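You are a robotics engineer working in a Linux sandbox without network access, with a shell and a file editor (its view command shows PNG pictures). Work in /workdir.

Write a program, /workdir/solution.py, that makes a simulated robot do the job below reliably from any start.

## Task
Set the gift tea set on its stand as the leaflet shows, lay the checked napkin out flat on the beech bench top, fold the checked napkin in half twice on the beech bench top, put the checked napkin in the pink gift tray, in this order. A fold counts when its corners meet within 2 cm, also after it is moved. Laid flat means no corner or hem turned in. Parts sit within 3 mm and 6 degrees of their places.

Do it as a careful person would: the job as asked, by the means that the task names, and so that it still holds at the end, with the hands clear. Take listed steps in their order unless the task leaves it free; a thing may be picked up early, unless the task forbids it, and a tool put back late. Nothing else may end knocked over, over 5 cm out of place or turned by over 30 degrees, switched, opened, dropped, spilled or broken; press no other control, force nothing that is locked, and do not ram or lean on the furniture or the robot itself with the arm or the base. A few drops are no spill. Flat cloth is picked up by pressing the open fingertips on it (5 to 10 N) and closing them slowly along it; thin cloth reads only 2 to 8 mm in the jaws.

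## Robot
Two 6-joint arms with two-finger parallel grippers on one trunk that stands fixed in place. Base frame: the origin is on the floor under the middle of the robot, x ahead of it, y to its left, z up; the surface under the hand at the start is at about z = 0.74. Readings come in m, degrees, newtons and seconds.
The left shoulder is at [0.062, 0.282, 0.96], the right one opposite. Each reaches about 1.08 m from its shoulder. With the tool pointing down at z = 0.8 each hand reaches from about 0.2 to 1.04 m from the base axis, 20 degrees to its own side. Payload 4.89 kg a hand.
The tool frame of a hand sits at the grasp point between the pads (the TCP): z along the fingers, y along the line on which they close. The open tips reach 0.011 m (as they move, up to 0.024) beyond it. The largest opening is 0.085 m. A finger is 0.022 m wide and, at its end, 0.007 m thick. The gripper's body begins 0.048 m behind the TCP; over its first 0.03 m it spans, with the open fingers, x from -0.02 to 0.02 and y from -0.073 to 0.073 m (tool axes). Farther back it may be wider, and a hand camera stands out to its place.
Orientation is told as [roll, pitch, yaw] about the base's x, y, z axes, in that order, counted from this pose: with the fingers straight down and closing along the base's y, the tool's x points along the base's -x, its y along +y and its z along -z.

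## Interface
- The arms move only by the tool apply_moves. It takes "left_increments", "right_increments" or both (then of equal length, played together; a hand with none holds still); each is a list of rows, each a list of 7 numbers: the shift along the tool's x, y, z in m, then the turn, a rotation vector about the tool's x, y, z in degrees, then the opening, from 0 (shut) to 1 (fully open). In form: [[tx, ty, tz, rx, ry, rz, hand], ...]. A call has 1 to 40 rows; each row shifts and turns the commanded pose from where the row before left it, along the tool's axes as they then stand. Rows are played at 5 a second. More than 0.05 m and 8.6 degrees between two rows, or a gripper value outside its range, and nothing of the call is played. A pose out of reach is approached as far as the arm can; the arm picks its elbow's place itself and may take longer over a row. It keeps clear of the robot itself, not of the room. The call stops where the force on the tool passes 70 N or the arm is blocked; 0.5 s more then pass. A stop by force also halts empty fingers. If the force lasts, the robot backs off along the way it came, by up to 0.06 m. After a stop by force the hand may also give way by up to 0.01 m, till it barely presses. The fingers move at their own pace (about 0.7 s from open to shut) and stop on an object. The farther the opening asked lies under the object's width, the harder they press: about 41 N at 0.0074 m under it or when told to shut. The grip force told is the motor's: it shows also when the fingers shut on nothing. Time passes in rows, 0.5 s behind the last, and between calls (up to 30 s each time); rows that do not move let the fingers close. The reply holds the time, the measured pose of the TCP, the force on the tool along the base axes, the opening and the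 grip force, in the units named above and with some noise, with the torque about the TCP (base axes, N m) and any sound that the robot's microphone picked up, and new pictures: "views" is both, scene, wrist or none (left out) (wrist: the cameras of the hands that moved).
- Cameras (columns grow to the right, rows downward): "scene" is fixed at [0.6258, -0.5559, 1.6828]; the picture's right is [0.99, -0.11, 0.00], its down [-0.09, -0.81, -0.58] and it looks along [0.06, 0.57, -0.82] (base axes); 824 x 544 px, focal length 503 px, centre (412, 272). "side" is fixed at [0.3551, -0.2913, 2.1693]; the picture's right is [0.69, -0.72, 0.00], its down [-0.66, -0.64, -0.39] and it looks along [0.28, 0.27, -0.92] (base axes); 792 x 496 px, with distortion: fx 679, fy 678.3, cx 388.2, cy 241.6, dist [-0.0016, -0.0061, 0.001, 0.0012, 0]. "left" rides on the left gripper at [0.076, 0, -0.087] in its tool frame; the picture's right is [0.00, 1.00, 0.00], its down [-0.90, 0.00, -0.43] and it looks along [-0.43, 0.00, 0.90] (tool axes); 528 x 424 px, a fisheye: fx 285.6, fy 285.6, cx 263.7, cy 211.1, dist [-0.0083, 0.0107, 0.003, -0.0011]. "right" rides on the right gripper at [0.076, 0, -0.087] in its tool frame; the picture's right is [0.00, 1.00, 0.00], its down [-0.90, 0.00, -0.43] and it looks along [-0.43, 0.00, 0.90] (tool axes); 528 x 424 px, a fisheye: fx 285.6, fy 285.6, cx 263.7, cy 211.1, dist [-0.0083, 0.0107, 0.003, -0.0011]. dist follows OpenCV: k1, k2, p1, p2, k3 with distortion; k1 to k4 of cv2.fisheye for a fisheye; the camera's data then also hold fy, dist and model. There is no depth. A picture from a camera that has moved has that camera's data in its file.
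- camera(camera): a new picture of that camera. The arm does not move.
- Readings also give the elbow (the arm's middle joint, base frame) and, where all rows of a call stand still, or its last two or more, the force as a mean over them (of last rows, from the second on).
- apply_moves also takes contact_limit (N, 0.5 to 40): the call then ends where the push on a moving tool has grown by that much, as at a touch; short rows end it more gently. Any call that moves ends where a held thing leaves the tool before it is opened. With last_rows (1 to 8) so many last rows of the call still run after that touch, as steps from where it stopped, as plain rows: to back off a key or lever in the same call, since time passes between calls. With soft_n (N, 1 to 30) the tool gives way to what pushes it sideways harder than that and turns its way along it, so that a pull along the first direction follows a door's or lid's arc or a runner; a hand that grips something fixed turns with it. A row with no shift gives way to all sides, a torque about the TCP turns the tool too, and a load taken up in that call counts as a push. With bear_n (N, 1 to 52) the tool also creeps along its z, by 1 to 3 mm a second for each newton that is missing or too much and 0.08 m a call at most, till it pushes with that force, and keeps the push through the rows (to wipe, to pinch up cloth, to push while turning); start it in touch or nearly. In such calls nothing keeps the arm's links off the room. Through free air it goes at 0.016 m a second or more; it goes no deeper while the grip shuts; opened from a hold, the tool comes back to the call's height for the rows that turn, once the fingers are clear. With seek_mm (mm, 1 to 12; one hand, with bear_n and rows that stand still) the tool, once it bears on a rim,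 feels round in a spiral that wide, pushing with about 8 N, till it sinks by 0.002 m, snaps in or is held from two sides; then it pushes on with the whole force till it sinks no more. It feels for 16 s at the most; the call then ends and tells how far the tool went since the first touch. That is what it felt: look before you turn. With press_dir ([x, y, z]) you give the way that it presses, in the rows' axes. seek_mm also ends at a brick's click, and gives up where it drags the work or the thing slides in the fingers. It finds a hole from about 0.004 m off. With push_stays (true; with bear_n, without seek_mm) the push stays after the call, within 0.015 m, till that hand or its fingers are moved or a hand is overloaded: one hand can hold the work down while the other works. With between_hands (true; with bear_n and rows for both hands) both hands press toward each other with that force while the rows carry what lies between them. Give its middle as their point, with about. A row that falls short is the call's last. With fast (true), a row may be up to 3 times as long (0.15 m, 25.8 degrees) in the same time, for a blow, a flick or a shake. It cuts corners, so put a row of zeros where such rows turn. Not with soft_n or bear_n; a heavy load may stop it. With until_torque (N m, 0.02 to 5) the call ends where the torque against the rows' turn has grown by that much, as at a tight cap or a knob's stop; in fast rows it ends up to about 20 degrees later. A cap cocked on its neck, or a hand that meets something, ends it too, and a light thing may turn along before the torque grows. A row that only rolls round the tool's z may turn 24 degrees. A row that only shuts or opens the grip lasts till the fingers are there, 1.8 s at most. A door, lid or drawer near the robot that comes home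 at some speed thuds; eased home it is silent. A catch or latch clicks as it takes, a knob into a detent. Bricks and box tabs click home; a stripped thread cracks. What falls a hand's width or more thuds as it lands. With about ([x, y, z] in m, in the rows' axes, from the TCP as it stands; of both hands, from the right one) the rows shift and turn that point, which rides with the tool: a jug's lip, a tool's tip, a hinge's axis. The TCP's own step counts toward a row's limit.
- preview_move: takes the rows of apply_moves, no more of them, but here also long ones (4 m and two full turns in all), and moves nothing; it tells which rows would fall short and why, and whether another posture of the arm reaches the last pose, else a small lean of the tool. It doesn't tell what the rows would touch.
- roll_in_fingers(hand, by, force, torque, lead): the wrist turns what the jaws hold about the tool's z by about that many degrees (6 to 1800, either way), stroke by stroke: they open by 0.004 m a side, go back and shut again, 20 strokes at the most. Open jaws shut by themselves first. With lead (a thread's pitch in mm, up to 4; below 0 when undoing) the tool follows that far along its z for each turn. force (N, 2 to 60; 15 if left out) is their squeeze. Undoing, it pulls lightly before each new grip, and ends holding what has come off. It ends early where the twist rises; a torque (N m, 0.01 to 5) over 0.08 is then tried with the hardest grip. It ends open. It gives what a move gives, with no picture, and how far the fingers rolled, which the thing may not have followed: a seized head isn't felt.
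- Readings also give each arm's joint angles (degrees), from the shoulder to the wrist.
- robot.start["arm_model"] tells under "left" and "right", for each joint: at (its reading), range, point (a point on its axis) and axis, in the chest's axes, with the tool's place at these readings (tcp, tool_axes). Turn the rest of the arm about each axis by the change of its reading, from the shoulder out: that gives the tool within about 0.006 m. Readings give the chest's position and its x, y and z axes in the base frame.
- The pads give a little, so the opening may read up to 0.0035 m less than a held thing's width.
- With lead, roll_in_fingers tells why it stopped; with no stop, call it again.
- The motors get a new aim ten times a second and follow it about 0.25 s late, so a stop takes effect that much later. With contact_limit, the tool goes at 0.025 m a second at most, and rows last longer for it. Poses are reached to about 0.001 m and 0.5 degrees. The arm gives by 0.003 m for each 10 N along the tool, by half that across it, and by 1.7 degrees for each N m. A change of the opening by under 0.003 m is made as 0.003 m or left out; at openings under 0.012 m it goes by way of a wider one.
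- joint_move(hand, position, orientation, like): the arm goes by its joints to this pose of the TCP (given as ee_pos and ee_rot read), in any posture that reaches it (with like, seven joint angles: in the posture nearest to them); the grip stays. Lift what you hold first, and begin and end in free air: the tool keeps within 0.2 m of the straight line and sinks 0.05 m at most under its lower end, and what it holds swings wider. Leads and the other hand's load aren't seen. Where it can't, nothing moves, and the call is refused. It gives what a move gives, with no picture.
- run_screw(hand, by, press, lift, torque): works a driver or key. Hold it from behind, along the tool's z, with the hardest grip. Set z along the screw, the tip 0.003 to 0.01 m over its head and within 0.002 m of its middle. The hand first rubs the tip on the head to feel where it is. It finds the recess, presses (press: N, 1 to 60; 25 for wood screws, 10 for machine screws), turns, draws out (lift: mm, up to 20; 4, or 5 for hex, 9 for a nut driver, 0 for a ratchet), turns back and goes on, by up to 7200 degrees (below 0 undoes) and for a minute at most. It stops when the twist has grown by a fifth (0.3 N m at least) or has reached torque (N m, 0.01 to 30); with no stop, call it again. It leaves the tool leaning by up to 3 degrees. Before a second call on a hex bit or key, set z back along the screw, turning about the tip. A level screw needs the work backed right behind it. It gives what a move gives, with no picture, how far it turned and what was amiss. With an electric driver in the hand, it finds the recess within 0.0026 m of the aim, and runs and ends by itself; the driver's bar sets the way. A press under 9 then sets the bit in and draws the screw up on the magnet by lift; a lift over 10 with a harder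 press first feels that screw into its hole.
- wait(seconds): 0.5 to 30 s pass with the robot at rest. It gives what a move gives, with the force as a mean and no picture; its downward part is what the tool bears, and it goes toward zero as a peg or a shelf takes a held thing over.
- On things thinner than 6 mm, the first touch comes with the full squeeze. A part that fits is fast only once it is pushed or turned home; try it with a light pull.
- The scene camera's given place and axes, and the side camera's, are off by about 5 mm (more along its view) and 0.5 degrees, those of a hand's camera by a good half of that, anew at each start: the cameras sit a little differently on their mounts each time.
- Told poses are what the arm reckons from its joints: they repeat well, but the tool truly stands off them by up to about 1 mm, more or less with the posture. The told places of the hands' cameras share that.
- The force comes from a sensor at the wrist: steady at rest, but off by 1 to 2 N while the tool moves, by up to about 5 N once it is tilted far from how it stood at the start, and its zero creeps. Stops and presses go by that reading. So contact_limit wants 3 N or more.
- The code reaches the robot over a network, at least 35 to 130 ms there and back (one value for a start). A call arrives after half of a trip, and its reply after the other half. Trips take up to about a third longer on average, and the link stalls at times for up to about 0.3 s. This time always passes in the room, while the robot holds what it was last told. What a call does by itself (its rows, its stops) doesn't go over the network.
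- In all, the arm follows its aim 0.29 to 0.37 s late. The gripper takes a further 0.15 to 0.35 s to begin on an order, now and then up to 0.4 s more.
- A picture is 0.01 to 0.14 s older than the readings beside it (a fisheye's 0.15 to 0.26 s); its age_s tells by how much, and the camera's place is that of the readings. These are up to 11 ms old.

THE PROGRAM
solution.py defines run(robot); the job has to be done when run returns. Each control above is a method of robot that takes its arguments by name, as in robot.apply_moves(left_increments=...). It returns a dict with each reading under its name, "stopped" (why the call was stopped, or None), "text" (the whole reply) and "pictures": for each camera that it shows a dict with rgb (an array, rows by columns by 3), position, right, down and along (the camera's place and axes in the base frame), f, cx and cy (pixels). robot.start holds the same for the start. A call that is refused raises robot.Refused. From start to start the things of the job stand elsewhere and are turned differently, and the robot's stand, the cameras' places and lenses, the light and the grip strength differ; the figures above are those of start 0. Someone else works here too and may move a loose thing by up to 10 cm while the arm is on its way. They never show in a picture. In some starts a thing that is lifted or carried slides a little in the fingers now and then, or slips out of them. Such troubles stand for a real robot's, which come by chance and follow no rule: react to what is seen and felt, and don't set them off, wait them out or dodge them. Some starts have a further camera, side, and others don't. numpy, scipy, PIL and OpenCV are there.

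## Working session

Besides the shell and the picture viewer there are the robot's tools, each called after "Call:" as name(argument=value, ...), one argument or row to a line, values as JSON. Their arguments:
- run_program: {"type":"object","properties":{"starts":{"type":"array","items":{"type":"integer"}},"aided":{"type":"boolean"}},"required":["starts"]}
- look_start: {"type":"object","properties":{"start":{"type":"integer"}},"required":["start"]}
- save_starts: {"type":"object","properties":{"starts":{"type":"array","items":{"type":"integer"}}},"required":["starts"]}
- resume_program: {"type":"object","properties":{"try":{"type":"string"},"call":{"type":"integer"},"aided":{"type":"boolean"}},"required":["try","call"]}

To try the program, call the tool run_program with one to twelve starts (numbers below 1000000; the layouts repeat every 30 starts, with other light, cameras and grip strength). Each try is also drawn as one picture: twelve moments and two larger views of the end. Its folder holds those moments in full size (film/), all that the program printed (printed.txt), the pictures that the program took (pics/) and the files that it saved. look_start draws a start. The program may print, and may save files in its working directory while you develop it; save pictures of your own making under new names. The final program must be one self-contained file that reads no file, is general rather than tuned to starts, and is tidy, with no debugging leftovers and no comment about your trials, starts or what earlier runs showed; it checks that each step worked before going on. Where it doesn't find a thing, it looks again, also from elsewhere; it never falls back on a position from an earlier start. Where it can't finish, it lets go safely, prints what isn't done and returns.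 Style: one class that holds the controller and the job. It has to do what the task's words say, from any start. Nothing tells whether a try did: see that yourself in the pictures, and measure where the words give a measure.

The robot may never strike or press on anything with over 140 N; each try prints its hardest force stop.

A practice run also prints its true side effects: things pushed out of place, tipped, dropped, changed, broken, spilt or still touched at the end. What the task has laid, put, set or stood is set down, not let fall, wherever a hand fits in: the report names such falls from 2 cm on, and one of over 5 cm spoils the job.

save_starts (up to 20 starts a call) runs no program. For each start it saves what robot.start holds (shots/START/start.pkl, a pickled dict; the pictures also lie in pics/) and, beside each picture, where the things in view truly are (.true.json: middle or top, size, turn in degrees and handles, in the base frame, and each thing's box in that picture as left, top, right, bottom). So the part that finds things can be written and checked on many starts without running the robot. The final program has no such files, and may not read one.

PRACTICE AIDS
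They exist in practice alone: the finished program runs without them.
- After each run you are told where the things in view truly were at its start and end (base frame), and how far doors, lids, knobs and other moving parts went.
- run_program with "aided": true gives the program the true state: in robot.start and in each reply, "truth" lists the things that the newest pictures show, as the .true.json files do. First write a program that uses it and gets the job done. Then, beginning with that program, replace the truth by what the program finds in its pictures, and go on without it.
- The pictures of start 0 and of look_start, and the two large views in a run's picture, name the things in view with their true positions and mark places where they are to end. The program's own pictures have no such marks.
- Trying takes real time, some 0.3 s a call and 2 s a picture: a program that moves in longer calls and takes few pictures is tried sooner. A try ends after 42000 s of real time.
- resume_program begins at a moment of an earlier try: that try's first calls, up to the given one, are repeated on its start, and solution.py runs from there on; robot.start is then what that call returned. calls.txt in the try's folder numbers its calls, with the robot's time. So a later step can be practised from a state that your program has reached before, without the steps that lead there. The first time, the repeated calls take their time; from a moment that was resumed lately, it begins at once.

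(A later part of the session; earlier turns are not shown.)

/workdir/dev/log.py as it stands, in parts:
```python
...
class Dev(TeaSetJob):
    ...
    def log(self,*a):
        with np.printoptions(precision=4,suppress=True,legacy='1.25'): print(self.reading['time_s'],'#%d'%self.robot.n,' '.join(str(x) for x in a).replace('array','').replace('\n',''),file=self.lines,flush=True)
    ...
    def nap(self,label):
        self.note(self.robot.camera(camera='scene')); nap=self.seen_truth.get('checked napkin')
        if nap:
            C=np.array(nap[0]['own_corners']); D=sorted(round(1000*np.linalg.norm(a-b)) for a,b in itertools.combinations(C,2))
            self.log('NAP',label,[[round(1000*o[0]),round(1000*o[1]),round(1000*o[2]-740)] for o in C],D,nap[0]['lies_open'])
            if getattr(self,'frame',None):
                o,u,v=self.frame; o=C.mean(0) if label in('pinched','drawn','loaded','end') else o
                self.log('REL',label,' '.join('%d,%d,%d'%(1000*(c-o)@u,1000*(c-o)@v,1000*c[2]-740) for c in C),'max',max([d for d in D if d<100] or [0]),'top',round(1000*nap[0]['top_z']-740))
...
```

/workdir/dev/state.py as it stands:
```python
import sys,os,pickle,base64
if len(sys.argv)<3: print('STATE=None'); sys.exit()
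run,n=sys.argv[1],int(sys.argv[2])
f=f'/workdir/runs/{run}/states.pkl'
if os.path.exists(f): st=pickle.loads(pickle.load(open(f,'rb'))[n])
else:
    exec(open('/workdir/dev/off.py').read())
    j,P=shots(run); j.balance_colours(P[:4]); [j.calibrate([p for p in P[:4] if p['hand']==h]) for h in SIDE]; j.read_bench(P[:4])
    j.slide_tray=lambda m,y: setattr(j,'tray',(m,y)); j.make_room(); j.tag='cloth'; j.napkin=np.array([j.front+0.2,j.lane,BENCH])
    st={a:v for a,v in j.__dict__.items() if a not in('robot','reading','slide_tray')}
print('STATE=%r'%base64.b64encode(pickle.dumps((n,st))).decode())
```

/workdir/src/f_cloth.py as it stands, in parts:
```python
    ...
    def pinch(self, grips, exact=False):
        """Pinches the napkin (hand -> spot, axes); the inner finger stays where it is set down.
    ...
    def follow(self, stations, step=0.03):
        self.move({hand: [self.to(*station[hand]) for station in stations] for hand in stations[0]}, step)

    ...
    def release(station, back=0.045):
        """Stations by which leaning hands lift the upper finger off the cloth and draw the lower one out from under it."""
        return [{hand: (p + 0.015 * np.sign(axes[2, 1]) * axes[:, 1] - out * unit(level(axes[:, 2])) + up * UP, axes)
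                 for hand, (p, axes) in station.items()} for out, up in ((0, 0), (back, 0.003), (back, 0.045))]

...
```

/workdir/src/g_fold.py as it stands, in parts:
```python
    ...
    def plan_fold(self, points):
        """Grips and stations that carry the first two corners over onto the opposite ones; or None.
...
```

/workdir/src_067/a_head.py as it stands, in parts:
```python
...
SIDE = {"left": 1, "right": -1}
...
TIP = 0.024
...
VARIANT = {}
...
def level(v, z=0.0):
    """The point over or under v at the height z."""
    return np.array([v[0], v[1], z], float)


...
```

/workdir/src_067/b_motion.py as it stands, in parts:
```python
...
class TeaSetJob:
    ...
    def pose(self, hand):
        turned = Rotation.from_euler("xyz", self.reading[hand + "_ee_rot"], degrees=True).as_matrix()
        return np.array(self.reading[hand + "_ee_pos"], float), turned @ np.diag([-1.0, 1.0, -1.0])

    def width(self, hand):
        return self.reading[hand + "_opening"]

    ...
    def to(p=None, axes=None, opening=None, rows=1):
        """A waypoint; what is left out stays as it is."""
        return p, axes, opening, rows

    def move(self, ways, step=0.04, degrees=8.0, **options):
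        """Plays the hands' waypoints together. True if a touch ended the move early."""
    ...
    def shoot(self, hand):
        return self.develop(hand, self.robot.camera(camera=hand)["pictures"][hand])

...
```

View /workdir/v/sc.png

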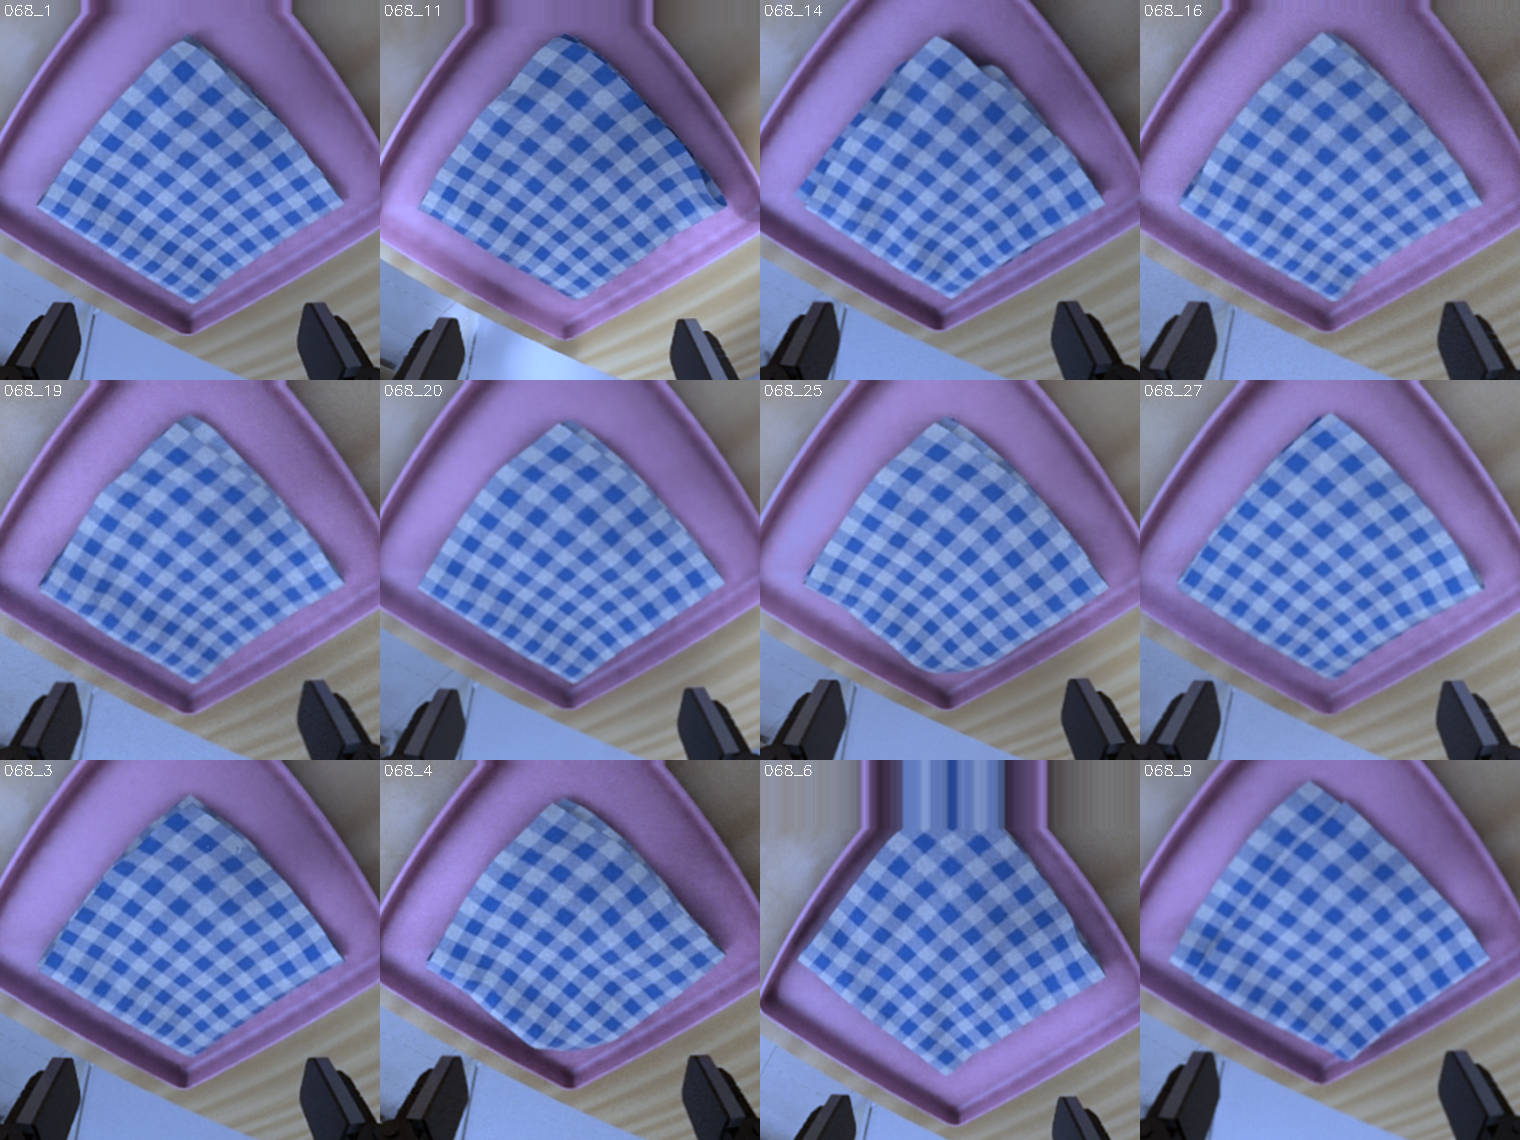

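```bash
cd /workdir && cat mk.sh dev/v.sh dev/m8.py; ls dev; cat dev/harness.py 2>/dev/null | head -70; cat dev/off.py
```

```text
cat src/[a-y]_*.py dev/log.py dev/$1.py > solution.py
python3 dev/state.py $2 $3 >> solution.py
python3 -m py_compile solution.py
# usage: sh dev/v.sh xN RUN CALL 'variant'
sh mk.sh $1 $2 $3; echo "VARIANT=$4" >> solution.py; python3 -m py_compile solution.py
def main(j):
    V=VARIANT; j.tag='cloth'
    if j.spine is None: j.spine=heading(V['spine'])
    for name in V['steps']: getattr(j,name)()
    if V.get('home'): j.park('left'); j.slide_tray(*j.tray_home,walls=(270,90,180)); j.nap('end')
base.py
base2.py
cam.py
e1.py
e10.py
e11.py
e2.py
e3.py
e4.py
e5.py
e6.py
e7.py
e8.py
e9.py
f_cloth_arcfold.txt
f_cloth_ridge.txt
g_fold_ridge.txt
g_fold_strip.txt
g_fold_wipe.txt
kin.py
ll.py
log.py
m1.py
m2.py
m3.py
m4.py
m5.py
m6.py
m7.py
m8.py
nl.sh
off.py
rl.sh
rm.py
rm.sh
sim.py
state.py
t_after.py
t_bias.py
t_cal.py
t_camoff.py
t_close.py
t_col.py
t_dry.py
t_edge.py
t_edge2.py
t_edge3.py
t_f1.py
t_f2.py
t_fing.py
t_first.py
t_fit0.py
t_fit1.py
t_fold.py
t_fold2.py
t_fold3.py
t_fold4.py
t_folded.py
t_home.py
t_id.py
t_last.py
t_lies.py
t_load.py
t_mask.py
t_noplan.py
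t_pair.py
t_pair0.py
t_parts.py
t_peek.py
t_plan.py
t_plan2.py
t_plan3.py
t_plan4.py
t_plan5.py
t_plan6.py
t_plan7.py
t_raw.py
t_rel.py
t_restand.py
t_ridge.py
t_sc.py
t_scene.py
t_seat.py
t_seq.py
t_shape.py
t_short.py
t_stand.py
t_stock.py
t_stock2.py
t_survey.py
t_tab.py
t_tips.py
t_top.py
t_twist.py
t_views.py
t_w.py
t_why.py
t_x4.py
t_yaw.py
t_z.py
tl.sh
tools.py
v.sh
x1.py
x1v.sh
x2.py
x3.py
x4.py
x5.py
x6.py
xl.sh
xv.sh
xx.py
import pickle,sys,glob,json
src=''.join(open(f).read() for f in sorted(glob.glob('/workdir/src/[a-y]_*.py')))
exec(compile(src,'all','exec'))
class Fake:
    def __init__(s,start): s.start=start
def job(i): return TeaSetJob(Fake(pickle.load(open(f'/workdir/shots/{i}/start.pkl','rb'))))
def save(name,ims,cols):
    ims=[np.clip(i,0,255).astype(np.uint8) if i.ndim==3 else np.dstack([np.clip(i,0,255).astype(np.uint8)]*3) for i in ims]
    h=max(i.shape[0] for i in ims); w=max(i.shape[1] for i in ims); W=np.zeros((h*((len(ims)+cols-1)//cols),w*cols,3),np.uint8)
    for k,i in enumerate(ims): W[k//cols*h:k//cols*h+i.shape[0],k%cols*w:k%cols*w+i.shape[1]]=i
    cv2.imwrite('/workdir/v/'+name+'.png',W[...,::-1])
def shots(run):
    S=pickle.load(open(f'/workdir/runs/{run}/shots.pkl','rb')); j=TeaSetJob(Fake(S[0]['reading'])); out=[]
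    for s in S:
        j.reading=s['reading']; j.mount[s['hand']]=s['mount'] if not isinstance(s['mount'],tuple) else j.mount[s['hand']]; j.balance[s['hand']]=s.get('balance',np.ones(3,np.float32)); raw={**s['raw'],'rgb':cv2.imdecode(s['raw']['rgb'],1)}
        p=j.develop(s['hand'],raw); p.update(tag=s['tag'],truth=s['truth'],by=s.get('by'),reading=s['reading']); p['told']=np.array(raw['position']); out.append(p)
        if len(out)==4 and isinstance(s['mount'],tuple):
            for h in SIDE:
                if [q for q in out if q['hand']==h]: j.calibrate([q for q in out if q['hand']==h])
    return j,out
R21=['021_start%d'%i for i in (0,3,4,7,8,11,19,24,25,22)]
def target(p,D=0.165): t,A=p['tool']; return t+A@(CAMERA+D*np.array([-0.259,0,0.966]))
def crop(p,c,r=50,s=2):
    u,v=project(p,np.array(c,float)); return cv2.resize(cv2.getRectSubPix(p['rgb'],(2*r,2*r),(float(u),float(v))),None,fx=s,fy=s,interpolation=cv2.INTER_CUBIC)
```

```bash
cd /workdir && cat src/d_tea.py
```

```text
    # ------------------------------------------------------------------ seeing the tea set

    def fit_stand(self, pictures):
        """Fits the stand to the edges of its top and of its free seats, if enough of them are in view."""
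        ways = np.array([heading(a) for a in range(0, 360, 15)])
        points = [level(seat) + radius * ways for seat, radius in zip(SEATS, SEAT_RADII)]
        outward = [-ways] * len(SEATS)
        for way, half, length in zip(ways[::6], STAND[:2] * 2, STAND[1::-1] * 2):
            points.append((half - 0.0005) * way + np.linspace(-0.9, 0.9, 20)[:, None] * length * np.cross(UP, way))
            outward.append(np.tile(way, (20, 1)))
        points, outward = np.vstack(points) + STAND[2] * UP, np.vstack(outward)
        steps, place = np.arange(-0.007, 0.0071, 0.00025), np.array([*self.stand[0][:2], self.stand[1]])
        for _ in range(3):
            axes, found = turn(UP, place[2]), []
            lines = level(place, BENCH) + (points[:, None] + steps[:, None] * outward[:, None]) @ axes.T
            for picture in pictures:
                u, v = project(picture, lines).astype(np.float32).transpose(2, 0, 1)
                colours = cv2.remap(picture["rgb"], u, v, cv2.INTER_LINEAR)
                drop = -gaussian_filter1d(colours[..., 2], 2, order=1) / (colours[:, :8, 2].mean(1, keepdims=True) + 1)
                peaks = (drop > 0.018) & (drop >= np.roll(drop, 1, 1)) & (drop >= np.roll(drop, -1, 1))
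                plain = cv2.remap(picture["seen"], u, v, cv2.INTER_NEAREST).all(1) & (np.abs(marks(colours, 0.1)).max(1) < 0.4)
                plain &= np.linalg.norm(lines[:, 0] - picture["position"], axis=1) < 0.26
                found += [(i, lines[i, peaks[i].argmax()] if peaks[i].any() else lines[i, 0]) for i in np.flatnonzero(plain)]
            if len(found) < 45:
                return
            index, edges = (np.array(column) for column in zip(*found))

            def offsets(place):
                return 1000 * (((edges - level(place, BENCH)) @ turn(UP, place[2]) - points[index]) * outward[index]).sum(1)

            place = least_squares(offsets, place, loss="cauchy", f_scale=0.7, x_scale=[0.001, 0.001, 0.5]).x
        self.share = np.mean(np.abs(offsets(place)) < 1.5), len(found)
        if np.mean(np.abs(offsets(place)) < 2.5) < 0.6:
            raise Trouble("the stand is not where it was")
        self.stand = (level(place, BENCH), place[2])

    def see_stand(self):
        """Close pictures of the stand, which is looked for anew if it is not where it was."""
        for shift in SHIFTS:
            self.park("right")
            pictures = self.look_round(self.stand[0], 0.21)
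            with contextlib.suppress(Trouble):
                self.fit_stand(pictures)
                return pictures
            self.stand = self.find_stand(self.overview(shift)) or self.stand
        raise Trouble("the stand was not found")

    def take_stock(self, pictures):
        """Finds the loose parts of the tea set in these pictures of the bench, then fits each anew among the others."""
        cell, self.loose, spots = 0.003, [], []
        low, high = (self.front - 0.01, self.right_edge), (self.front + 0.55, self.right_edge + 1.25)
        image, seen, places = self.plan_view(pictures, low, high, cell, BENCH + 0.022)
        coloured = seen & (np.abs(marks(image, 0.5)) > 0.5) & (self.leaflet_gap(places) > 0.01)
        coloured &= box_gap(places, self.tray, TRAY) > 0.01
        while len(self.loose) < 8:
            for part in self.parts():
                coloured &= np.linalg.norm((places - middle_of(*part))[..., :2], axis=-1) > RADIUS[part[0]] + 0.006
            share = cv2.GaussianBlur(coloured.astype(np.float32), (0, 0), 0.012 / cell)
            if share.max() < 0.15:
                break
            spot = places[np.unravel_index(share.argmax(), share.shape)]
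            coloured &= np.linalg.norm(places - spot, axis=-1) > 0.02
            spots += [spot] * self.identify(pictures, spot)
        for spot in spots:
            self.loose.pop(0)
            self.identify(pictures, spot)

    def identify(self, pictures, spot):
        """Adds the part that best explains the pictures at this spot to the loose ones. False if none does."""
        views = sorted((window(picture, spot, 0.06, 0.0015, self.parts()) for picture in pictures), key=lambda view: -view["span"])
        views, fits = [view for view in views if view["seen"].mean() > 0.4][:3], []
        for middle in [centred(views, spot), *(spot + 0.012 * (UP + heading(a)) for a in range(0, 360, 72))] if views else []:
            fits += [(kind, *search(views, kind, middle)) for kind in SHAPES]
            kind, pose, _ = min(fits, key=lambda fit: fit[2])
            doubts = [mismatch(view, kind, pose) for view in views[:2]]
            if np.mean(doubts) < 0.28:
                break
        if not fits or min(doubts) > 0.7:
            return False
        self.loose.append((kind, pose))
        return True

    def stand_frame(self):
        return self.stand[0], turn(UP, self.stand[1])

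    def parts(self):
        """The parts whose places are known, other than the one being worked on."""
        return self.loose + [(ORDER[slot], joined(self.stand_frame(), pose)) for slot, pose in self.placed.items()]

    def place_of(self, slot):
        """The pose at which the leaflet shows this part."""
        p = self.placed[0][0] + LID_HEIGHT * UP if ORDER[slot] == "lid" else level(SEATS[max(0, slot - 1)], SEAT_FLOOR)
        return joined(self.stand_frame(), (p, np.eye(3)))

    def off_place(self, slot, pose):
        """How far a part is from its place, as a share of what the task allows."""
        p, axes = within(self.place_of(slot), pose)
        twist = angle(axes[:, 2], UP) if ORDER[slot] == "lid" else np.degrees(Rotation.from_matrix(axes).magnitude())
        self.log("off", slot, p * 1000, twist, angle(axes[:, 2], UP))
        return max(np.hypot(*p[:2]) / 0.003, abs(p[2]) / 0.006, twist / 6)

    def look_round(self, target, distance=0.18):
        """Close pictures of a point from three sides."""
        sides = [(75, 100, 50, 125), (180, 155, 205), (285, 260, 310, 235)]
        if self.pose("left")[1][1, 0] < 0:
            sides.reverse()
        pictures = [self.look(["left"], target, distance, bearings, (25, 12)) for bearings in sides]
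        return [picture for picture in pictures if picture]

    def examine(self, pictures, kind, pose):
        """The exact pose of a part that is thought to be near this pose, or None if it is not there."""
        middle = middle_of(kind, pose)
        views = [window(picture, middle, RADIUS[kind] + 0.015, 0.001, self.parts()) for picture in pictures]
        pose = min(refine(views, kind, pose, 1.5), search(views, kind, centred(views, middle)), key=lambda fit: fit[1])[0]
        views = [window(picture, middle_of(kind, pose), RADIUS[kind] + 0.004, 0.0005, self.parts()) for picture in pictures]
        pose = refine(views, kind, pose, 1.0)[0]
        self.log("examine", kind, [round(mismatch(view, kind, pose), 2) for view in views], self.told(kind, pose))
        if len(views) < 2 or np.mean([mismatch(view, kind, pose) for view in views]) > 0.35:
            return None
        balls = balls_of(kind, pose)
        low = (balls[:, 2] - balls[:, 3]).min() - BENCH
        floors = (0, SEAT_FLOOR if box_gap(pose[0], self.stand, STAND) < 0.003 else BOARD[2], BOARD[2] - LID_HOLE * (kind == "lid"))
        rise = min((floor - low for floor in floors), key=abs)
        return pose[0] + rise * (abs(rise) < 0.002) * UP, pose[1]

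    def glimpse(self, picture, kind, pose, held):
        """The pose of a part right before or in the fingers, from one picture; None if it is not there."""
        view = window(picture, middle_of(kind, pose), RADIUS[kind] + 0.008, 0.0005, self.parts())
        *sideways, along = np.hstack([view["axes"].T, np.zeros((3, 3))])
        freedom = np.vstack([sideways, np.eye(6)[3:] if held else np.zeros((0, 6))])
        found, error = refine([view], kind, refine([view], kind, pose, 2.5, freedom)[0], 1.0, freedom)
        if held:
            slid, less = refine([view], kind, found, 1.0, np.vstack([freedom, along]))
            found = slid if less < 0.7 * error else found
        self.log("glimpse", held, round(mismatch(view, kind, found), 2), 1000 * (middle_of(kind, found) - middle_of(kind, pose)) @ picture["tool"][1],
                 Rotation.from_matrix(found[1] @ pose[1].T).as_rotvec(degrees=True) @ picture["tool"][1], self.told(kind, found))
        return found if mismatch(view, kind, found) < 0.4 else None

    # ------------------------------------------------------------------ moving the tea set

    def floor_gap(self, points):
        """Distance of the points from the bench and the flat things on it."""
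        boxes = ((self.stand, STAND, self.play / 6), (self.board, BOARD, self.play / 3), (self.tray, TRAY, 0.008))
        gaps = [box_gap(points, place, np.add(size, (doubt, doubt, 0))) for place, size, doubt in boxes]
        return np.min([points[..., 2] - BENCH, self.leaflet_gap(points), *gaps], 0)

    def cramped(self, p, axes, width):
        """The cost of working the jaws at these tool poses; infinite where they would touch something."""
        cost, fit = np.full(len(p), np.inf), np.flatnonzero(axes[:, 2, 2] < -0.3)
        points = np.vstack([gripper_points((width + play) / JAWS, 0.1) for play in (0, self.play)])
        margin = np.clip((tip_reach(width / JAWS) - points[:, 2] - 0.005) / 5, 0, 0.007)
        floor = (self.floor_gap(p[fit, None] + points @ axes[fit].transpose(0, 2, 1)) - margin).min(1, initial=1.0)
        fit, floor = fit[floor > 0], floor[floor > 0]
        balls = self.obstacles()
        shut, wide, cloth = (gripper_gap(some[np.linalg.norm(some[:, :3] - p[0], axis=1) < 0.17], p[fit], axes[fit], (width + play) / JAWS)
                             for some, play in ((balls, 0), (balls, self.play), (self.heap, self.play)))
        price = (np.degrees(np.arccos(-axes[fit, 2, 2].clip(-1, 1))) / 32) ** 2 + np.maximum(0, 0.003 - floor) / 0.003
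        price += np.maximum(0, 0.01 - wide) / 0.003 + np.clip(-cloth / 0.003, 0, 4)
        cost[fit] = np.where((shut > -0.0005) & (wide > 0.0025), price, np.inf)
        return cost

    def obstacles(self):
        return np.vstack([np.zeros(4), *(balls_of(*part) for part in self.parts())])

    def free_spot(self, near):
        """A bare place on the bench for setting a part down in between."""
        x, y = np.meshgrid(self.front + np.arange(0.1, 0.35, 0.02), self.right_edge + np.arange(0.4, 1.1, 0.02))
        spots = np.column_stack([x.ravel(), y.ravel(), np.full(x.size, BENCH)])
        things = np.vstack([self.heap, self.obstacles()])[:, :3]
        room = np.min([box_gap(spots, *box) for box in ((self.stand, STAND), (self.board, BOARD), (self.tray, TRAY))]
                      + [np.linalg.norm(spots[:, None] - things, axis=-1).min(1), self.leaflet_gap(spots) - 0.05], 0)
        return spots[np.argmax(np.minimum(room, 0.09) - 0.03 * np.linalg.norm(spots - near, axis=1) - 0.03 * spots[:, 0])]

    def rests(self, kind, pose):
        """Poses at a free spot from which a part settles more nearly upright, with their costs."""
        spot = self.free_spot(pose[0])
        (tilt, side), way = LYING[kind], bearing_of(pose[1][2])
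        leans = [(np.eye(3), 4), (pose[1], 26)]
        leans += [(turn(heading(way + aside - 90), lean), 4 + lean / 7) for lean in RIGHTING[kind] for aside in (-30, 0, 30)]
        leans += [(turn(heading(up - 90), tilt), 9 if angle(pose[1][2], UP) > tilt + 20 else 17) for up in ((side, -side) if side else (way,))]
        for axes, price in leans:
            balls = balls_of(kind, (np.zeros(3), axes))
            yield (spot - (balls[:, 2] - balls[:, 3]).min() * UP, axes), price

    def carry_way(self, kind, grip, width, start, end):
        """The two tool poses between which a part is carried, as low as is safe; None if there is no way."""
        start, end = joined(start, grip), joined(end, grip)
        held, points = within(grip, (np.zeros(3), np.eye(3))), gripper_points((width + self.play) / JAWS, 0.02)
        others = self.obstacles()
        if not all(reach("left", p - back * axes[:, 2], axes) for p, axes in (start, end) for back in (0, 0.035)):
            return None
        for lift in (0.02, 0.035, 0.05, 0.07, 0.1):
            heights = [middle_of(kind, joined(pose, held))[2] for pose in (start, end)]
            over = [(p + (max(heights) + lift - z) * UP, axes) for (p, axes), z in zip((start, end), heights)]
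            for p, axes in between("left", *over, np.linspace(0, 1, 25)):
                balls = balls_of(kind, joined((p, axes), held))
                gaps = np.linalg.norm(balls[:, None, :3] - others[:, :3], axis=-1) - balls[:, 3:] - others[:, 3]
                if min(gaps.min(), (self.floor_gap(balls[:, :3]) - balls[:, 3]).min(), self.floor_gap(p + points @ axes.T).min(),
                       gripper_gap(np.vstack([others, self.heap]), p[None], axes[None], (width + self.play) / JAWS)[0]) < 0.008:
                    break
            else:
                return over if self.passable([{"left": pose} for pose in (start, start, *over, end)]) else None
        return None

    def carries(self, kind, pose, goal):
        """Grips (tool pose in the part's axes, width) and the poses to which they could take a part, best first."""
        holds = []
        for width, p, axes, cost in grips(kind):
            taken = joined(pose, (p, axes))
            cost = cost + self.cramped(*taken, width)
            fit = [i for i in np.flatnonzero(cost < cost.min() + 12) if reach("left", taken[0][i], taken[1][i])]
            holds += [(width, p[fit], axes[fit], cost[fit])] * bool(fit)
        for targets, limit in (([(goal, 0)], 6), ([(goal, 0), *self.rests(kind, pose)], np.inf)):
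            options = []
            for (width, p, axes, cost), (target, price) in itertools.product(holds, targets):
                total = cost + price + self.cramped(*joined(target, (p, axes)), width)
                options += [(total[i], (p[i], axes[i]), width, target) for i in np.argsort(total)[:80] if total[i] < limit]
            for total, grip, width, target in sorted(options, key=lambda option: option[0]):
                self.total = total
                ends = [target] if target is goal else [(target[0], turn(UP, yaw) @ target[1]) for yaw in range(0, 360, 30)]
                yield from ((grip, width, end) for end in sorted(ends, key=lambda end: 20 * end[1][0, 2] * (end[1][2, 2] < 0.65) - np.trace(pose[1].T @ end[1])))

    def plan_carry(self, kind, pose, goal):
        """The best grip with a free way; where there is none, the fingers do with less play."""
        for self.play in (PLAY, PLAY / 2):
            for grip, width, end in itertools.islice(self.carries(kind, pose, goal), 1500):
                (p, axes), (p1, axes1) = joined(pose, grip), joined(end, grip)
                over = self.cramped(p1[None], axes1[None], width)[0] < np.inf and self.carry_way(kind, grip, width, pose, end)
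                if over and self.route({"left": (p - 0.035 * axes[:, 2], axes)}):
                    self.log("plan", kind, round(self.total, 1), "play", self.play, "width", round(width, 3), "direct", end is goal, "tilts", round(angle(axes[:, 2], -UP)),
                             round(angle(axes1[:, 2], -UP)), "rest", round(angle(end[1][:, 2], UP)), "grip", grip[0], grip[1][:, 1], "end", end[0])
                    return grip, width, over, end
        raise Trouble(f"no way to take the {kind}")

    def feel_way(self, p, axes, beyond=0.0):
        """Moves the left hand straight there, slowly at the end. Returns how far short it touched something."""
        way = unit(p - self.pose("left")[0])
        touched = (self.go("left", self.to(p - 0.005 * way, axes), step=0.004, contact_limit=5)
                   or self.go("left", self.to(p + beyond * way), step=0.0008, contact_limit=3))
        short = (p - self.pose("left")[0]) @ way
        self.log("feel", touched, round(1000 * short, 1), self.force("left"))
        if touched:
            self.go("left", self.to(self.pose("left")[0] - 0.0005 * way))
        return short

    def take_part(self, kind, pose, grip, width):
        """Grips a part, if it is still there. Returns its pose."""
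        p, axes = joined(pose, grip)
        self.travel({"left": (p - 0.035 * axes[:, 2], axes)}, (width + self.play) / JAWS)
        pose = self.glimpse(self.shoot("left"), kind, pose, False)
        if pose is None or np.linalg.norm(joined(pose, grip)[0] - p) > 0.004:
            raise Trouble(f"the {kind} has moved")
        if self.feel_way(*joined(pose, grip)) > 0.002:
            raise Trouble(f"the fingers met something on their way to the {kind}")
        self.go("left", self.to(opening=(width + 0.002) / JAWS, rows=3), self.to(opening=(width - 0.005) / JAWS, rows=2), self.to(rows=4))
        self.log("gripped", self.width("left"), self.reading["left_gripper_force"], self.force("left"))
        if self.reading["left_gripper_force"] < 8 or abs(self.width("left") - width + 0.001) > 0.004:
            raise Trouble(f"the {kind} is not in the fingers as planned")
        return pose

    def carry(self, kind, pose, slot):
        """Takes a part to its place, or sets it down more nearly upright. Returns where it was left."""
        goal = self.place_of(slot)
        if angle(pose[1][:, 2], UP) < 3:
            pose = (pose[0], turn(UP, bearing_of(pose[1][:, 0])))
        grip, width, over, end = self.plan_carry(kind, pose, goal)
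        direct = end is goal
        pose = self.take_part(kind, pose, grip, width)
        held = within(self.pose("left"), pose)
        p, axes = joined(end, grip)
        self.go("left", *(self.to(*pose) for pose in over), step=0.015, degrees=6)
        for attempt in range(3):
            self.go("left", self.to(p + 0.018 * UP, axes), self.to(rows=2), step=0.01)
            picture = self.shoot("left")
            seen = self.glimpse(picture, kind, joined(self.pose("left"), held), True)
            if seen is None:
                raise Trouble(f"the {kind} has left the fingers")
            if direct:
                self.fit_stand([picture])
                end = self.place_of(slot)
            self.log("stand", self.share, self.stand, self.truth.get("tea set stand"))
            held = within(self.pose("left"), seen)
            if kind == "lid":
                end = (end[0], Rotation.from_rotvec(swing(seen[1][:, 2], end[1][:, 2])).as_matrix() @ seen[1])
            p, axes = joined(end, within(held, (np.zeros(3), np.eye(3))))
            self.go("left", self.to(p + 0.012 * UP, axes), step=0.005)
            if self.feel_way(p, axes, 0.005) < 0.003:
                break
        self.go("left", self.to(opening=(width + 0.003) / JAWS, rows=2), self.to(rows=2), self.to(opening=(width + self.play) / JAWS, rows=2), self.to(rows=3))
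        self.go("left", self.to(self.pose("left")[0] - 0.035 * axes[:, 2]), step=0.008)
        return end

    def set_part(self, slot):
        """Brings one part to its place, looking at it anew after every move."""
        kind, missed = ORDER[slot], []
        for attempt in range(12):
            goal = self.place_of(slot)
            spare = {i: np.linalg.norm(pose[0] - goal[0]) + sum(np.linalg.norm(pose[0] - p) < 0.015 for p in missed)
                     for i, (name, pose) in enumerate(self.loose) if name == kind}
            guess = self.loose.pop(min(spare, key=spare.get))[1] if spare else goal
            try:
                pictures = self.look_round(middle_of(kind, guess))
                if box_gap(guess[0], self.stand, STAND) < 0.02:
                    self.fit_stand(pictures)
                pose = self.examine(pictures, kind, guess)
                if pose is None:
                    missed.append(guess[0])
                    raise Trouble(f"the {kind} is not where it was")
                if self.off_place(slot, pose) < 0.45 + 0.04 * attempt:
                    self.placed[slot] = within(self.stand_frame(), pose)
                    return
                self.loose.append((kind, self.carry(kind, pose, slot)))
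            except Trouble as trouble:
                self.log("TROUBLE", trouble)
                self.let_go_part()
                self.see_stand()
                pictures = self.overview(SHIFTS[attempt % 3])
                self.board = self.find_board(pictures) or self.board
                self.take_stock(pictures)
                self.park("right")
        raise Trouble(f"the {kind} could not be set in its place")

    def let_go_part(self):
        p, axes = self.pose("left")
        if self.reading["left_gripper_force"] > 8:
            self.go("left", self.to(level(p, BENCH)), step=0.002, contact_limit=3)
        self.go("left", self.to(opening=(self.width("left") + self.play) / JAWS, rows=3), self.to(rows=3))
        self.go("left", self.to(self.pose("left")[0] - 0.03 * axes[:, 2]), step=0.008)

    def check_tea(self):
        """Looks at the stand and keeps as placed only the parts that still sit in their places."""
        pictures = self.see_stand()
        for slot in sorted(self.placed):
            was = joined(self.stand_frame(), self.placed.pop(slot))
            if ORDER[slot] != "lid" or 0 in self.placed:
                pose = self.examine(pictures, ORDER[slot], was)
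                if pose is not None and self.off_place(slot, pose) < 0.9:
                    self.placed[slot] = within(self.stand_frame(), was)

    def set_tea(self):
        """Sets what is missing on the stand, in the leaflet's order."""
        for _ in range(3):
            self.check_tea()
            if len(self.placed) == len(ORDER):
                return
            for slot in range(len(ORDER)):
                if slot not in self.placed:
                    self.set_part(slot)
```

```bash
cd /workdir && head -34 dev/log.py; cat dev/state.py; cat dev/ll.py; python3 dev/ll.py 068 | cut -c1-330
```

```text
import pickle, time, traceback, base64, sys
class Proxy:
    def __init__(s,robot,job): s.r=robot; s.j=job; s.n=0; s.start=robot.start; s.Refused=robot.Refused; s.states={}
    def __getattr__(s,name):
        f=getattr(s.r,name)
        def call(**k):
            s.states[s.n]=pickle.dumps({a:v for a,v in s.j.__dict__.items() if a not in('robot','reading','shots','truth','seen_truth','lines')})
            r=f(**k); s.n+=1; return r
        return call
class Dev(TeaSetJob):
    def __init__(self, robot):
        super().__init__(Proxy(robot,self)); self.shots=[]; self.tag=''; self.truth={}; self.note(robot.start); self.lines=open('log.txt','w')
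        if STATE:
            n,st=pickle.loads(base64.b64decode(STATE)); self.__dict__.update(st); self.robot.n=n
            if 'left_ee_pos' not in self.reading: self.reading=robot.wait(seconds=0.5); self.robot.n+=1
            self.opening={h:float(min(1,self.width(h)/JAWS)) if self.width(h)>0.004 else 0.0 for h in SIDE}
    def note(self,r):
        T={}
        for t in r.get('truth') or []: T.setdefault(t['name'],[]).append(t)
        for k,v in T.items():
            if k!='gift teacup' or len(v)>=len(self.truth.get(k,[])): self.truth[k]=v
        self.seen_truth=T
    def log(self,*a):
        with np.printoptions(precision=4,suppress=True,legacy='1.25'): print(self.reading['time_s'],'#%d'%self.robot.n,' '.join(str(x) for x in a).replace('array','').replace('\n',''),file=self.lines,flush=True)
    def shoot(self,hand):
        r=self.robot.camera(camera=hand); self.note(r); raw=dict(r['pictures'][hand])
        self.shots.append(dict(hand=hand,raw={**raw,'rgb':cv2.imencode('.png',raw['rgb'])[1]},tag=self.tag,truth=self.seen_truth,mount=self.mount[hand],balance=self.balance[hand],call=self.robot.n,reading={k:v for k,v in self.reading.items() if k not in('pictures','truth','text','arm_model')}))
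        f=sys._getframe(1); names=[]
        while f and len(names)<4: names.append(f.f_code.co_name); f=f.f_back
        self.shots[-1]['by']=names
        nap=self.seen_truth.get('checked napkin')
        self.log('shot',len(self.shots)-1,hand,'/'.join(names[:3]),([[round(1000*o[0]),round(1000*o[1]),round(1000*o[2]-740)] for o in nap[0]['own_corners']],nap[0]['lies_open']) if nap and self.tag=='cloth' else '')
import sys,os,pickle,base64
if len(sys.argv)<3: print('STATE=None'); sys.exit()
run,n=sys.argv[1],int(sys.argv[2])
f=f'/workdir/runs/{run}/states.pkl'
if os.path.exists(f): st=pickle.loads(pickle.load(open(f,'rb'))[n])
else:
    exec(open('/workdir/dev/off.py').read())
    j,P=shots(run); j.balance_colours(P[:4]); [j.calibrate([p for p in P[:4] if p['hand']==h]) for h in SIDE]; j.read_bench(P[:4])
    j.slide_tray=lambda m,y: setattr(j,'tray',(m,y)); j.make_room(); j.tag='cloth'; j.napkin=np.array([j.front+0.2,j.lane,BENCH])
    st={a:v for a,v in j.__dict__.items() if a not in('robot','reading','slide_tray')}
print('STATE=%r'%base64.b64encode(pickle.dumps((n,st))).decode())
# lay-out history, one line a start
import sys,glob,re
for run in sys.argv[1:]:
  for d in sorted(glob.glob(f'/workdir/runs/{run}_start*')):
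    out=[]
    for l in open(d+'/log.txt'):
        w=l.split()
        if len(w)<3: continue
        if w[2]=='area': out.append('|%d'%(100*float(w[3])))
        elif w[2] in('pair','draw','second','toss','peel'): out.append(w[2][0])
        elif w[2]=='gap': out.append('g%d'%(1000*float(w[3])))
        elif w[2]=='TROUBLE': out.append('!'+w[4][:5])
        elif w[2]=='flat': out.append('FLAT@%d'%float(w[0])); break
    print(d.split('/')[-1],' '.join(out))
068_start1 |35 d s !move |28 d s g270 |47 d s g221 |42 d s g270 |27 d !secon |23 d s g232 |44 d s g246 |86 p g246 |95 |95 FLAT@622
068_start11 |30 d !pinch |32 d s g270 |33 d !secon |27 d s g208 |42 d !move |43 d s g193 |44 d !secon |28 d s g270 |42 d s g238 |56 d s g209 |91 |93 |93 FLAT@665
068_start14 |31 d !pinch |31 d s g266 |96 |96 FLAT@189
068_start16 |27 d s !pinch |38 p g258 |95 |95 FLAT@191
068_start19 |26 d s g262 |93 |94 |94 |94 |94 p g262 |96 |96 FLAT@381
068_start20 |29 d s g263 |95 |94 |95 p g262 |95 |96 FLAT@303
068_start25 |28 d s g270 |39 p g230 |92 p g262 |94 |96 |96 FLAT@322
068_start27 |28 d s g264 |46 p g246 |95 |95 |95 FLAT@262
068_start3 |26 d s g233 |80 p !move |85 p g254 |94 |96 FLAT@237
068_start4 |30 d s g243 |71 p g238 |94 |96 |96 FLAT@243
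068_start6 |31 d s g270 |50 d s !pinch |40 d s g270 |42 d s g240 |86 p g235 |86 p g254 |86 p !left |35 d s g270 |47 d s g270 |52 d !napki |51 d s g253 |72 p g270 |74 p g254 |89 p !move |32 d s g270 |43 d s g270 |34 d s g232 |81 p !left |41 d s g270 |44 d !secon |25 d s g192 |69 p !left |31 d s g270 |41 d s g270 !1 |52 d s g262 |
068_start9 |28 d s g262 |95 |95 |95 |95 FLAT@221
```

```bash
cd /workdir && grep -B4 -A1 "fell short" runs/068_start{6,14,16}/log.txt | cut -c1-250 | sed 's/runs.068_start//;s/.log.txt//'; grep -c "fell short" runs/06[2-7]_start*/log.txt | grep -v ":0"; ls runs/068_start6 runs/068_start6/film | head -40
```

```text
6-407.9 #178 offset left [-0.001  -0.0007  0.    ]
6-407.9 #179 shot 30 right pinch/spread_by_pair/lay_out ([[675, -266, 1], [661, 26, 1], [427, 31, 1], [433, -256, 1]], 0.88)
6-407.9 #179 offset right [-0.0001  0.0099  0.    ]
6-419.1 #182 pinched {'left': 0.002, 'right': 0.002}
6:421.4 #183 TROUBLE the left hand fell short of its place
6-437.5 #189 shot 31 right look/see_napkin/lay_out ([[617, -252, 1], [666, -80, 1], [479, -7, 1], [627, -31, 25]], 0.37)
--
6-1042.4 #452 offset left [-0.0011 -0.      0.    ]
6-1042.4 #453 shot 68 right pinch/spread_by_pair/lay_out ([[413, -209, 18], [677, -232, 10], [685, 3, 13], [399, -5, 1]], 0.84)
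6-1042.4 #453 offset right [-0.0008 -0.0006  0.    ]
6-1052.8 #456 pinched {'left': 0.0023, 'right': 0.002}
6:1055.2 #457 TROUBLE the left hand fell short of its place
6-1071.8 #463 shot 69 right look/see_napkin/lay_out ([[482, -4, 1], [639, -224, 1], [618, -241, 28], [649, 2, 1]], 0.41)
--
6-1263.1 #542 offset left [0.0002 0.0002 0.    ]
6-1263.1 #543 shot 82 right pinch/spread_by_pair/lay_out ([[405, -208, 1], [654, -179, 1], [669, -56, 6], [471, 14, 17]], 0.71)
6-1263.1 #543 offset right [-0.0007  0.0058  0.    ]
6-1273.7 #546 pinched {'left': 0.002, 'right': 0.002}
6:1276.0 #547 TROUBLE the left hand fell short of its place
6-1292.4 #553 shot 83 right look/see_napkin/lay_out ([[658, -3, 30], [627, -226, 1], [692, -255, 15], [574, -21, 1]], 0.32)
--
14-194.4 #94 offset right [-0.0055  0.0061  0.    ]
14-194.4 #95 shot 19 left pinch/fold_first/pack_napkin ([[385, 169, 1], [675, 150, 9], [667, -134, 1], [380, -127, 1]], 0.99)
14-194.4 #95 offset left [-0.0051 -0.0052  0.    ]
14-204.9 #98 pinched {'right': 0.002, 'left': 0.002}
14:210.0 #99 TROUBLE step 1 the right hand fell short of its place
14-224.0 #104 shot 20 left look/see_napkin/lay_out ([[391, 166, 1], [401, 153, 10], [382, -121, 12], [389, -130, 1]], 0.5)
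--
16-198.0 #89 offset right [-0.0065  0.0074  0.    ]
16-198.0 #90 shot 21 left pinch/fold_first/pack_napkin ([[371, 171, 2], [373, -119, 1], [657, -126, 1], [659, 151, 9]], 0.98)
16-198.0 #90 offset left [-0.008  -0.0086  0.    ]
16-208.6 #93 pinched {'right': 0.0019, 'left': 0.0019}
16:213.8 #94 TROUBLE step 1 the right hand fell short of its place
16-228.1 #99 shot 22 left look/see_napkin/lay_out ([[375, 168, 4], [377, -122, 1], [380, -124, 12], [376, 153, 10]], 0.52)
--
16-803.5 #359 offset right [-0.0088  0.009   0.    ]
16-803.5 #360 shot 71 left pinch/fold_first/pack_napkin ([[656, 108, 5], [374, 107, 1], [373, -180, 1], [658, -175, 7]], 0.98)
16-803.5 #360 offset left [-0.0075 -0.0059  0.    ]
16-814.0 #363 pinched {'right': 0.0024, 'left': 0.0019}
16:819.1 #364 TROUBLE step 1 the right hand fell short of its place
16-832.3 #369 shot 72 right look/see_napkin/lay_out ([[360, 100, 1], [380, 107, 1], [376, -180, 1], [382, -180, 9]], 0.5)
runs/068_start6:
calls.txt
film
film.png
log.txt
pics
printed.txt
shots.pkl
solution.py
states.pkl

runs/068_start6/film:
00_0s.png
01_85s.png
02_156s.png
03_325s.png
04_514s.png
05_883s.png
06_1094s.png
07_1495s.png
08_1662s.png
09_1815s.png
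10_1877s.png
11_1931s.png
```

```bash
cd /workdir && grep -l preview_move dev/*.py runs/*/solution.py 2>/dev/null | head; grep -rh -i "fall short\|would fall\|preview" runs/*/printed.txt 2>/dev/null | cut -c1-400 | head -8; for s in runs/068_start*; do echo $s $(grep -E "^[0-9.]+ #[0-9]+ plan " $s/log.txt | tail -1 | cut -d' ' -f4-); done
```

```text
dev/e11.py
runs/020_start14/solution.py
[ -12.   38.  166.  225.   61. -141.] {'stopped': None, 'text': "left hand would fall short: row 4 (row 4: the arm would meet the robot's body; short by 0.065 m and 23.0 degrees; another posture of the arm reaches the last pose)", 'left hand would fall short': "row 4 (row 4: the arm would meet the robot's body; short by 0.065 m and 23.0 degrees; another posture of the arm reaches the last pose)", 
runs/068_start1 0 [('right', 0, 45), ('left', 0, 45)]
runs/068_start11 15 [('right', 0, 47), ('left', 0, 45)]
runs/068_start14 45 [('right', 0, 52), ('left', 0, 47)]
runs/068_start16 106 [('right', 0, 43), ('left', 0, 20)]
runs/068_start19 71 [('right', 0, 43), ('left', 0, 47)]
runs/068_start20 56 [('right', 0, 43), ('left', 0, 45)]
runs/068_start25 15 [('right', 0, 47), ('left', 0, 45)]
runs/068_start27 71 [('right', 0, 43), ('left', 0, 47)]
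runs/068_start3 106 [('right', 0, 20), ('left', 0, 43)]
runs/068_start4 15 [('right', 0, 47), ('left', 0, 45)]
runs/068_start6 56 [('right', 0, 43), ('left', 0, 45)]
runs/068_start9 45 [('right', 0, 52), ('left', 0, 47)]
```

```bash
cd /workdir && cat dev/e11.py; cut -c1-900 runs/020_start14/printed.txt; grep -n "fell short\|short" runs/068_start14/calls.txt | head -3
```

```text
def run(robot):
    b=Base(robot); h='left'; rng=np.random.default_rng(0); out=[]
    p0,R0_=b.pose(h)
    def prev(p,R):
        sw,tw=b.split(h,p0,R0_,p,R); n=4; rows=[]; Rk=R0_
        for i in range(1,n+1):
            Rn=Rot.from_rotvec(sw*i/n).as_matrix()@R0_@Rot.from_rotvec([0,0,tw*i/n]).as_matrix()
            rows.append([float(x) for x in [*(Rk.T@((p-p0)/n)),*Rot.from_matrix(Rk.T@Rn).as_rotvec(degrees=True),1]]); Rk=Rn
        return robot.preview_move(left_increments=rows)
    R=tool([1,-1],35,(1,1))
    for p in ([0.41,0.2,0.774],[0.377,0.23,0.774]):
        r=prev(np.array(p),R); print(ik(h,np.array(p),R).round(0),{k:v for k,v in r.items() if k!='truth'})
    t=time.time()
    for i in range(700):
        a=rng.uniform(0,2*np.pi); R=turn([np.cos(a),np.sin(a),0],rng.uniform(0,60))@rpy(0,0,rng.uniform(-180,180))
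        p=np.array([rng.uniform(0.22,0.6),rng.uniform(-0.3,0.55),rng.uniform(0.76,1.1)])
        try: q=ik(h,p,R)
        except Exception: continue
        if q is None or not np.isfinite(q).all() or abs(q[5])>170: continue
        try: r=prev(p,R); out.append((p,R,q,r['text']))
        except robot.Refused as e: out.append((p,R,q,'REF'+str(e)))
    print(time.time()-t); pickle.dump(out,open('prev.pkl','wb'))
[  -3.   34.  158.  217.   65. -132.] {'stopped': None, 'text': 'every row is in reach', 'every row is in reach': '', 'pictures': {}}
[ -12.   38.  166.  225.   61. -141.] {'stopped': None, 'text': "left hand would fall short: row 4 (row 4: the arm would meet the robot's body; short by 0.065 m and 23.0 degrees; another posture of the arm reaches the last pose)", 'left hand would fall short': "row 4 (row 4: the arm would meet the robot's body; short by 0.065 m and 23.0 degrees; another posture of the arm reaches the last pose)", 'pictures': {}}
solution.py:13: RuntimeWarning: invalid value encountered in arcsin
  pan=np.arctan2(w[1],w[0])+side*np.arcsin(0.134/r)
59.36721634864807
```

```bash
cd /workdir && cp -r src src_068 && cat > dev/m9.py <<'EOF'
def main(j):
    V=VARIANT; j.tag='cloth'
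    points=np.array(V['points'])
    for corners in sorted((np.roll(points, -edge, 0) for edge in range(4)), key=lambda c: (c[3] - c[0])[0])[::3]:
        plan = j.plan_fold(corners)
        if plan: break
    grips, stations = plan
    def tips(label):
        j.nap(label); j.log('tips',[(h,(1000*(j.pose(h)[0]+TIP*j.pose(h)[1][:,2])-[0,0,740]).round(),j.width(h)) for h in SIDE])
        for h in SIDE: j.shoot(h)
    j.pinch(grips, exact=True); tips('pinched')
    j.follow(stations[:5], 0.02); tips('mid')
    j.follow(stations[5:7], 0.02); tips('late')
    j.follow(stations[7:], 0.02); tips('landed')
    station=stations[-1]; opened,out,raised=j.release(station)
    j.move({hand: [j.to(level(station[hand][0], opened[hand][0][2]), opening=0.1), j.to(*opened[hand], 0.35, 2), j.to(rows=3)] for hand in station}); tips('opened')
    j.move({hand: [j.to(*out[hand],rows=4)] for hand in station}); tips('out')
    j.move({hand: [j.to(*raised[hand],rows=2),j.to(*stations[4][hand])] for hand in station}); tips('released')
EOF
sh dev/v.sh m9 068_start9 109 "dict(points=[[0.7083,-0.0197,0.742],[0.4119,-0.0303,0.742],[0.4241,-0.3174,0.742],[0.7157,-0.3194,0.742]])"
```

```text
(no output)
```

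Call:
resume_program(
  try="068_start9",
  call=109,
  aided=true,
)

```text
start 9: the program ran to its end; ended at 250 s after 33 calls; force stops 0; side effects: ts tray was pushed out of place; picture: runs/069_start9/film.png
truly, at the start (base frame, m): tea set stand middle [0.433, 0.153, 0.747], turned 115.0 degrees; gift teapot middle [0.682, 0.272, 0.777], turned 20.0 degrees; coiled teapot lid middle [0.652, 0.143, 0.759], turned -90.0 degrees; gift teacup middle [0.555, 0.306, 0.764], turned -30.0 degrees; gift teacup middle [0.584, 0.225, 0.764], turned -90.0 degrees; gift teacup middle [0.584, 0.167, 0.764], turned -90.0 degrees; gift teacup middle [0.618, 0.065, 0.757], turned 177.0 degrees; checked napkin middle [0.648, -0.046, 0.759], its own corners [[0.584, -0.036, 0.741], [0.679, -0.082, 0.75], [0.748, -0.087, 0.741], [0.585, 0.063, 0.741]], 29% lying open; beech bench top top [0.73, 0.095, 0.74], turned -90.0 degrees; tray top [0.523, -0.307, 0.744], turned -82.0 degrees; board of tea things middle [0.62, 0.195, 0.746], turned -90.0 degrees; pink gift tray middle [0.523, -0.307, 0.751], turned -82.0 degrees; tea set leaflet middle [0.954, 0.068, 0.873], turned -94.0 degrees
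truly, at the end (base frame, m): tea set stand middle [0.433, 0.153, 0.747], turned 115.0 degrees; gift teapot middle [0.682, 0.272, 0.777], turned 20.0 degrees; coiled teapot lid middle [0.652, 0.143, 0.759], turned -90.0 degrees; gift teacup middle [0.555, 0.306, 0.764], turned -30.0 degrees; gift teacup middle [0.584, 0.225, 0.764], turned -90.0 degrees; gift teacup middle [0.584, 0.167, 0.764], turned -90.0 degrees; gift teacup middle [0.632, 0.052, 0.751], turned -152.0 degrees; checked napkin middle [0.486, -0.171, 0.742], its own corners [[0.413, -0.026, 0.741], [0.428, -0.316, 0.741], [0.425, -0.311, 0.751], [0.431, -0.052, 0.748]], 49% lying open; beech bench top top [0.73, 0.095, 0.74], turned -90.0 degrees; tray top [0.904, -0.392, 0.744], turned -90.0 degrees; board of tea things middle [0.62, 0.195, 0.746], turned -90.0 degrees; pink gift tray middle [0.904, -0.392, 0.751], turned -90.0 degrees; tea set leaflet middle [0.954, 0.068, 0.873], turned -94.0 degrees
```

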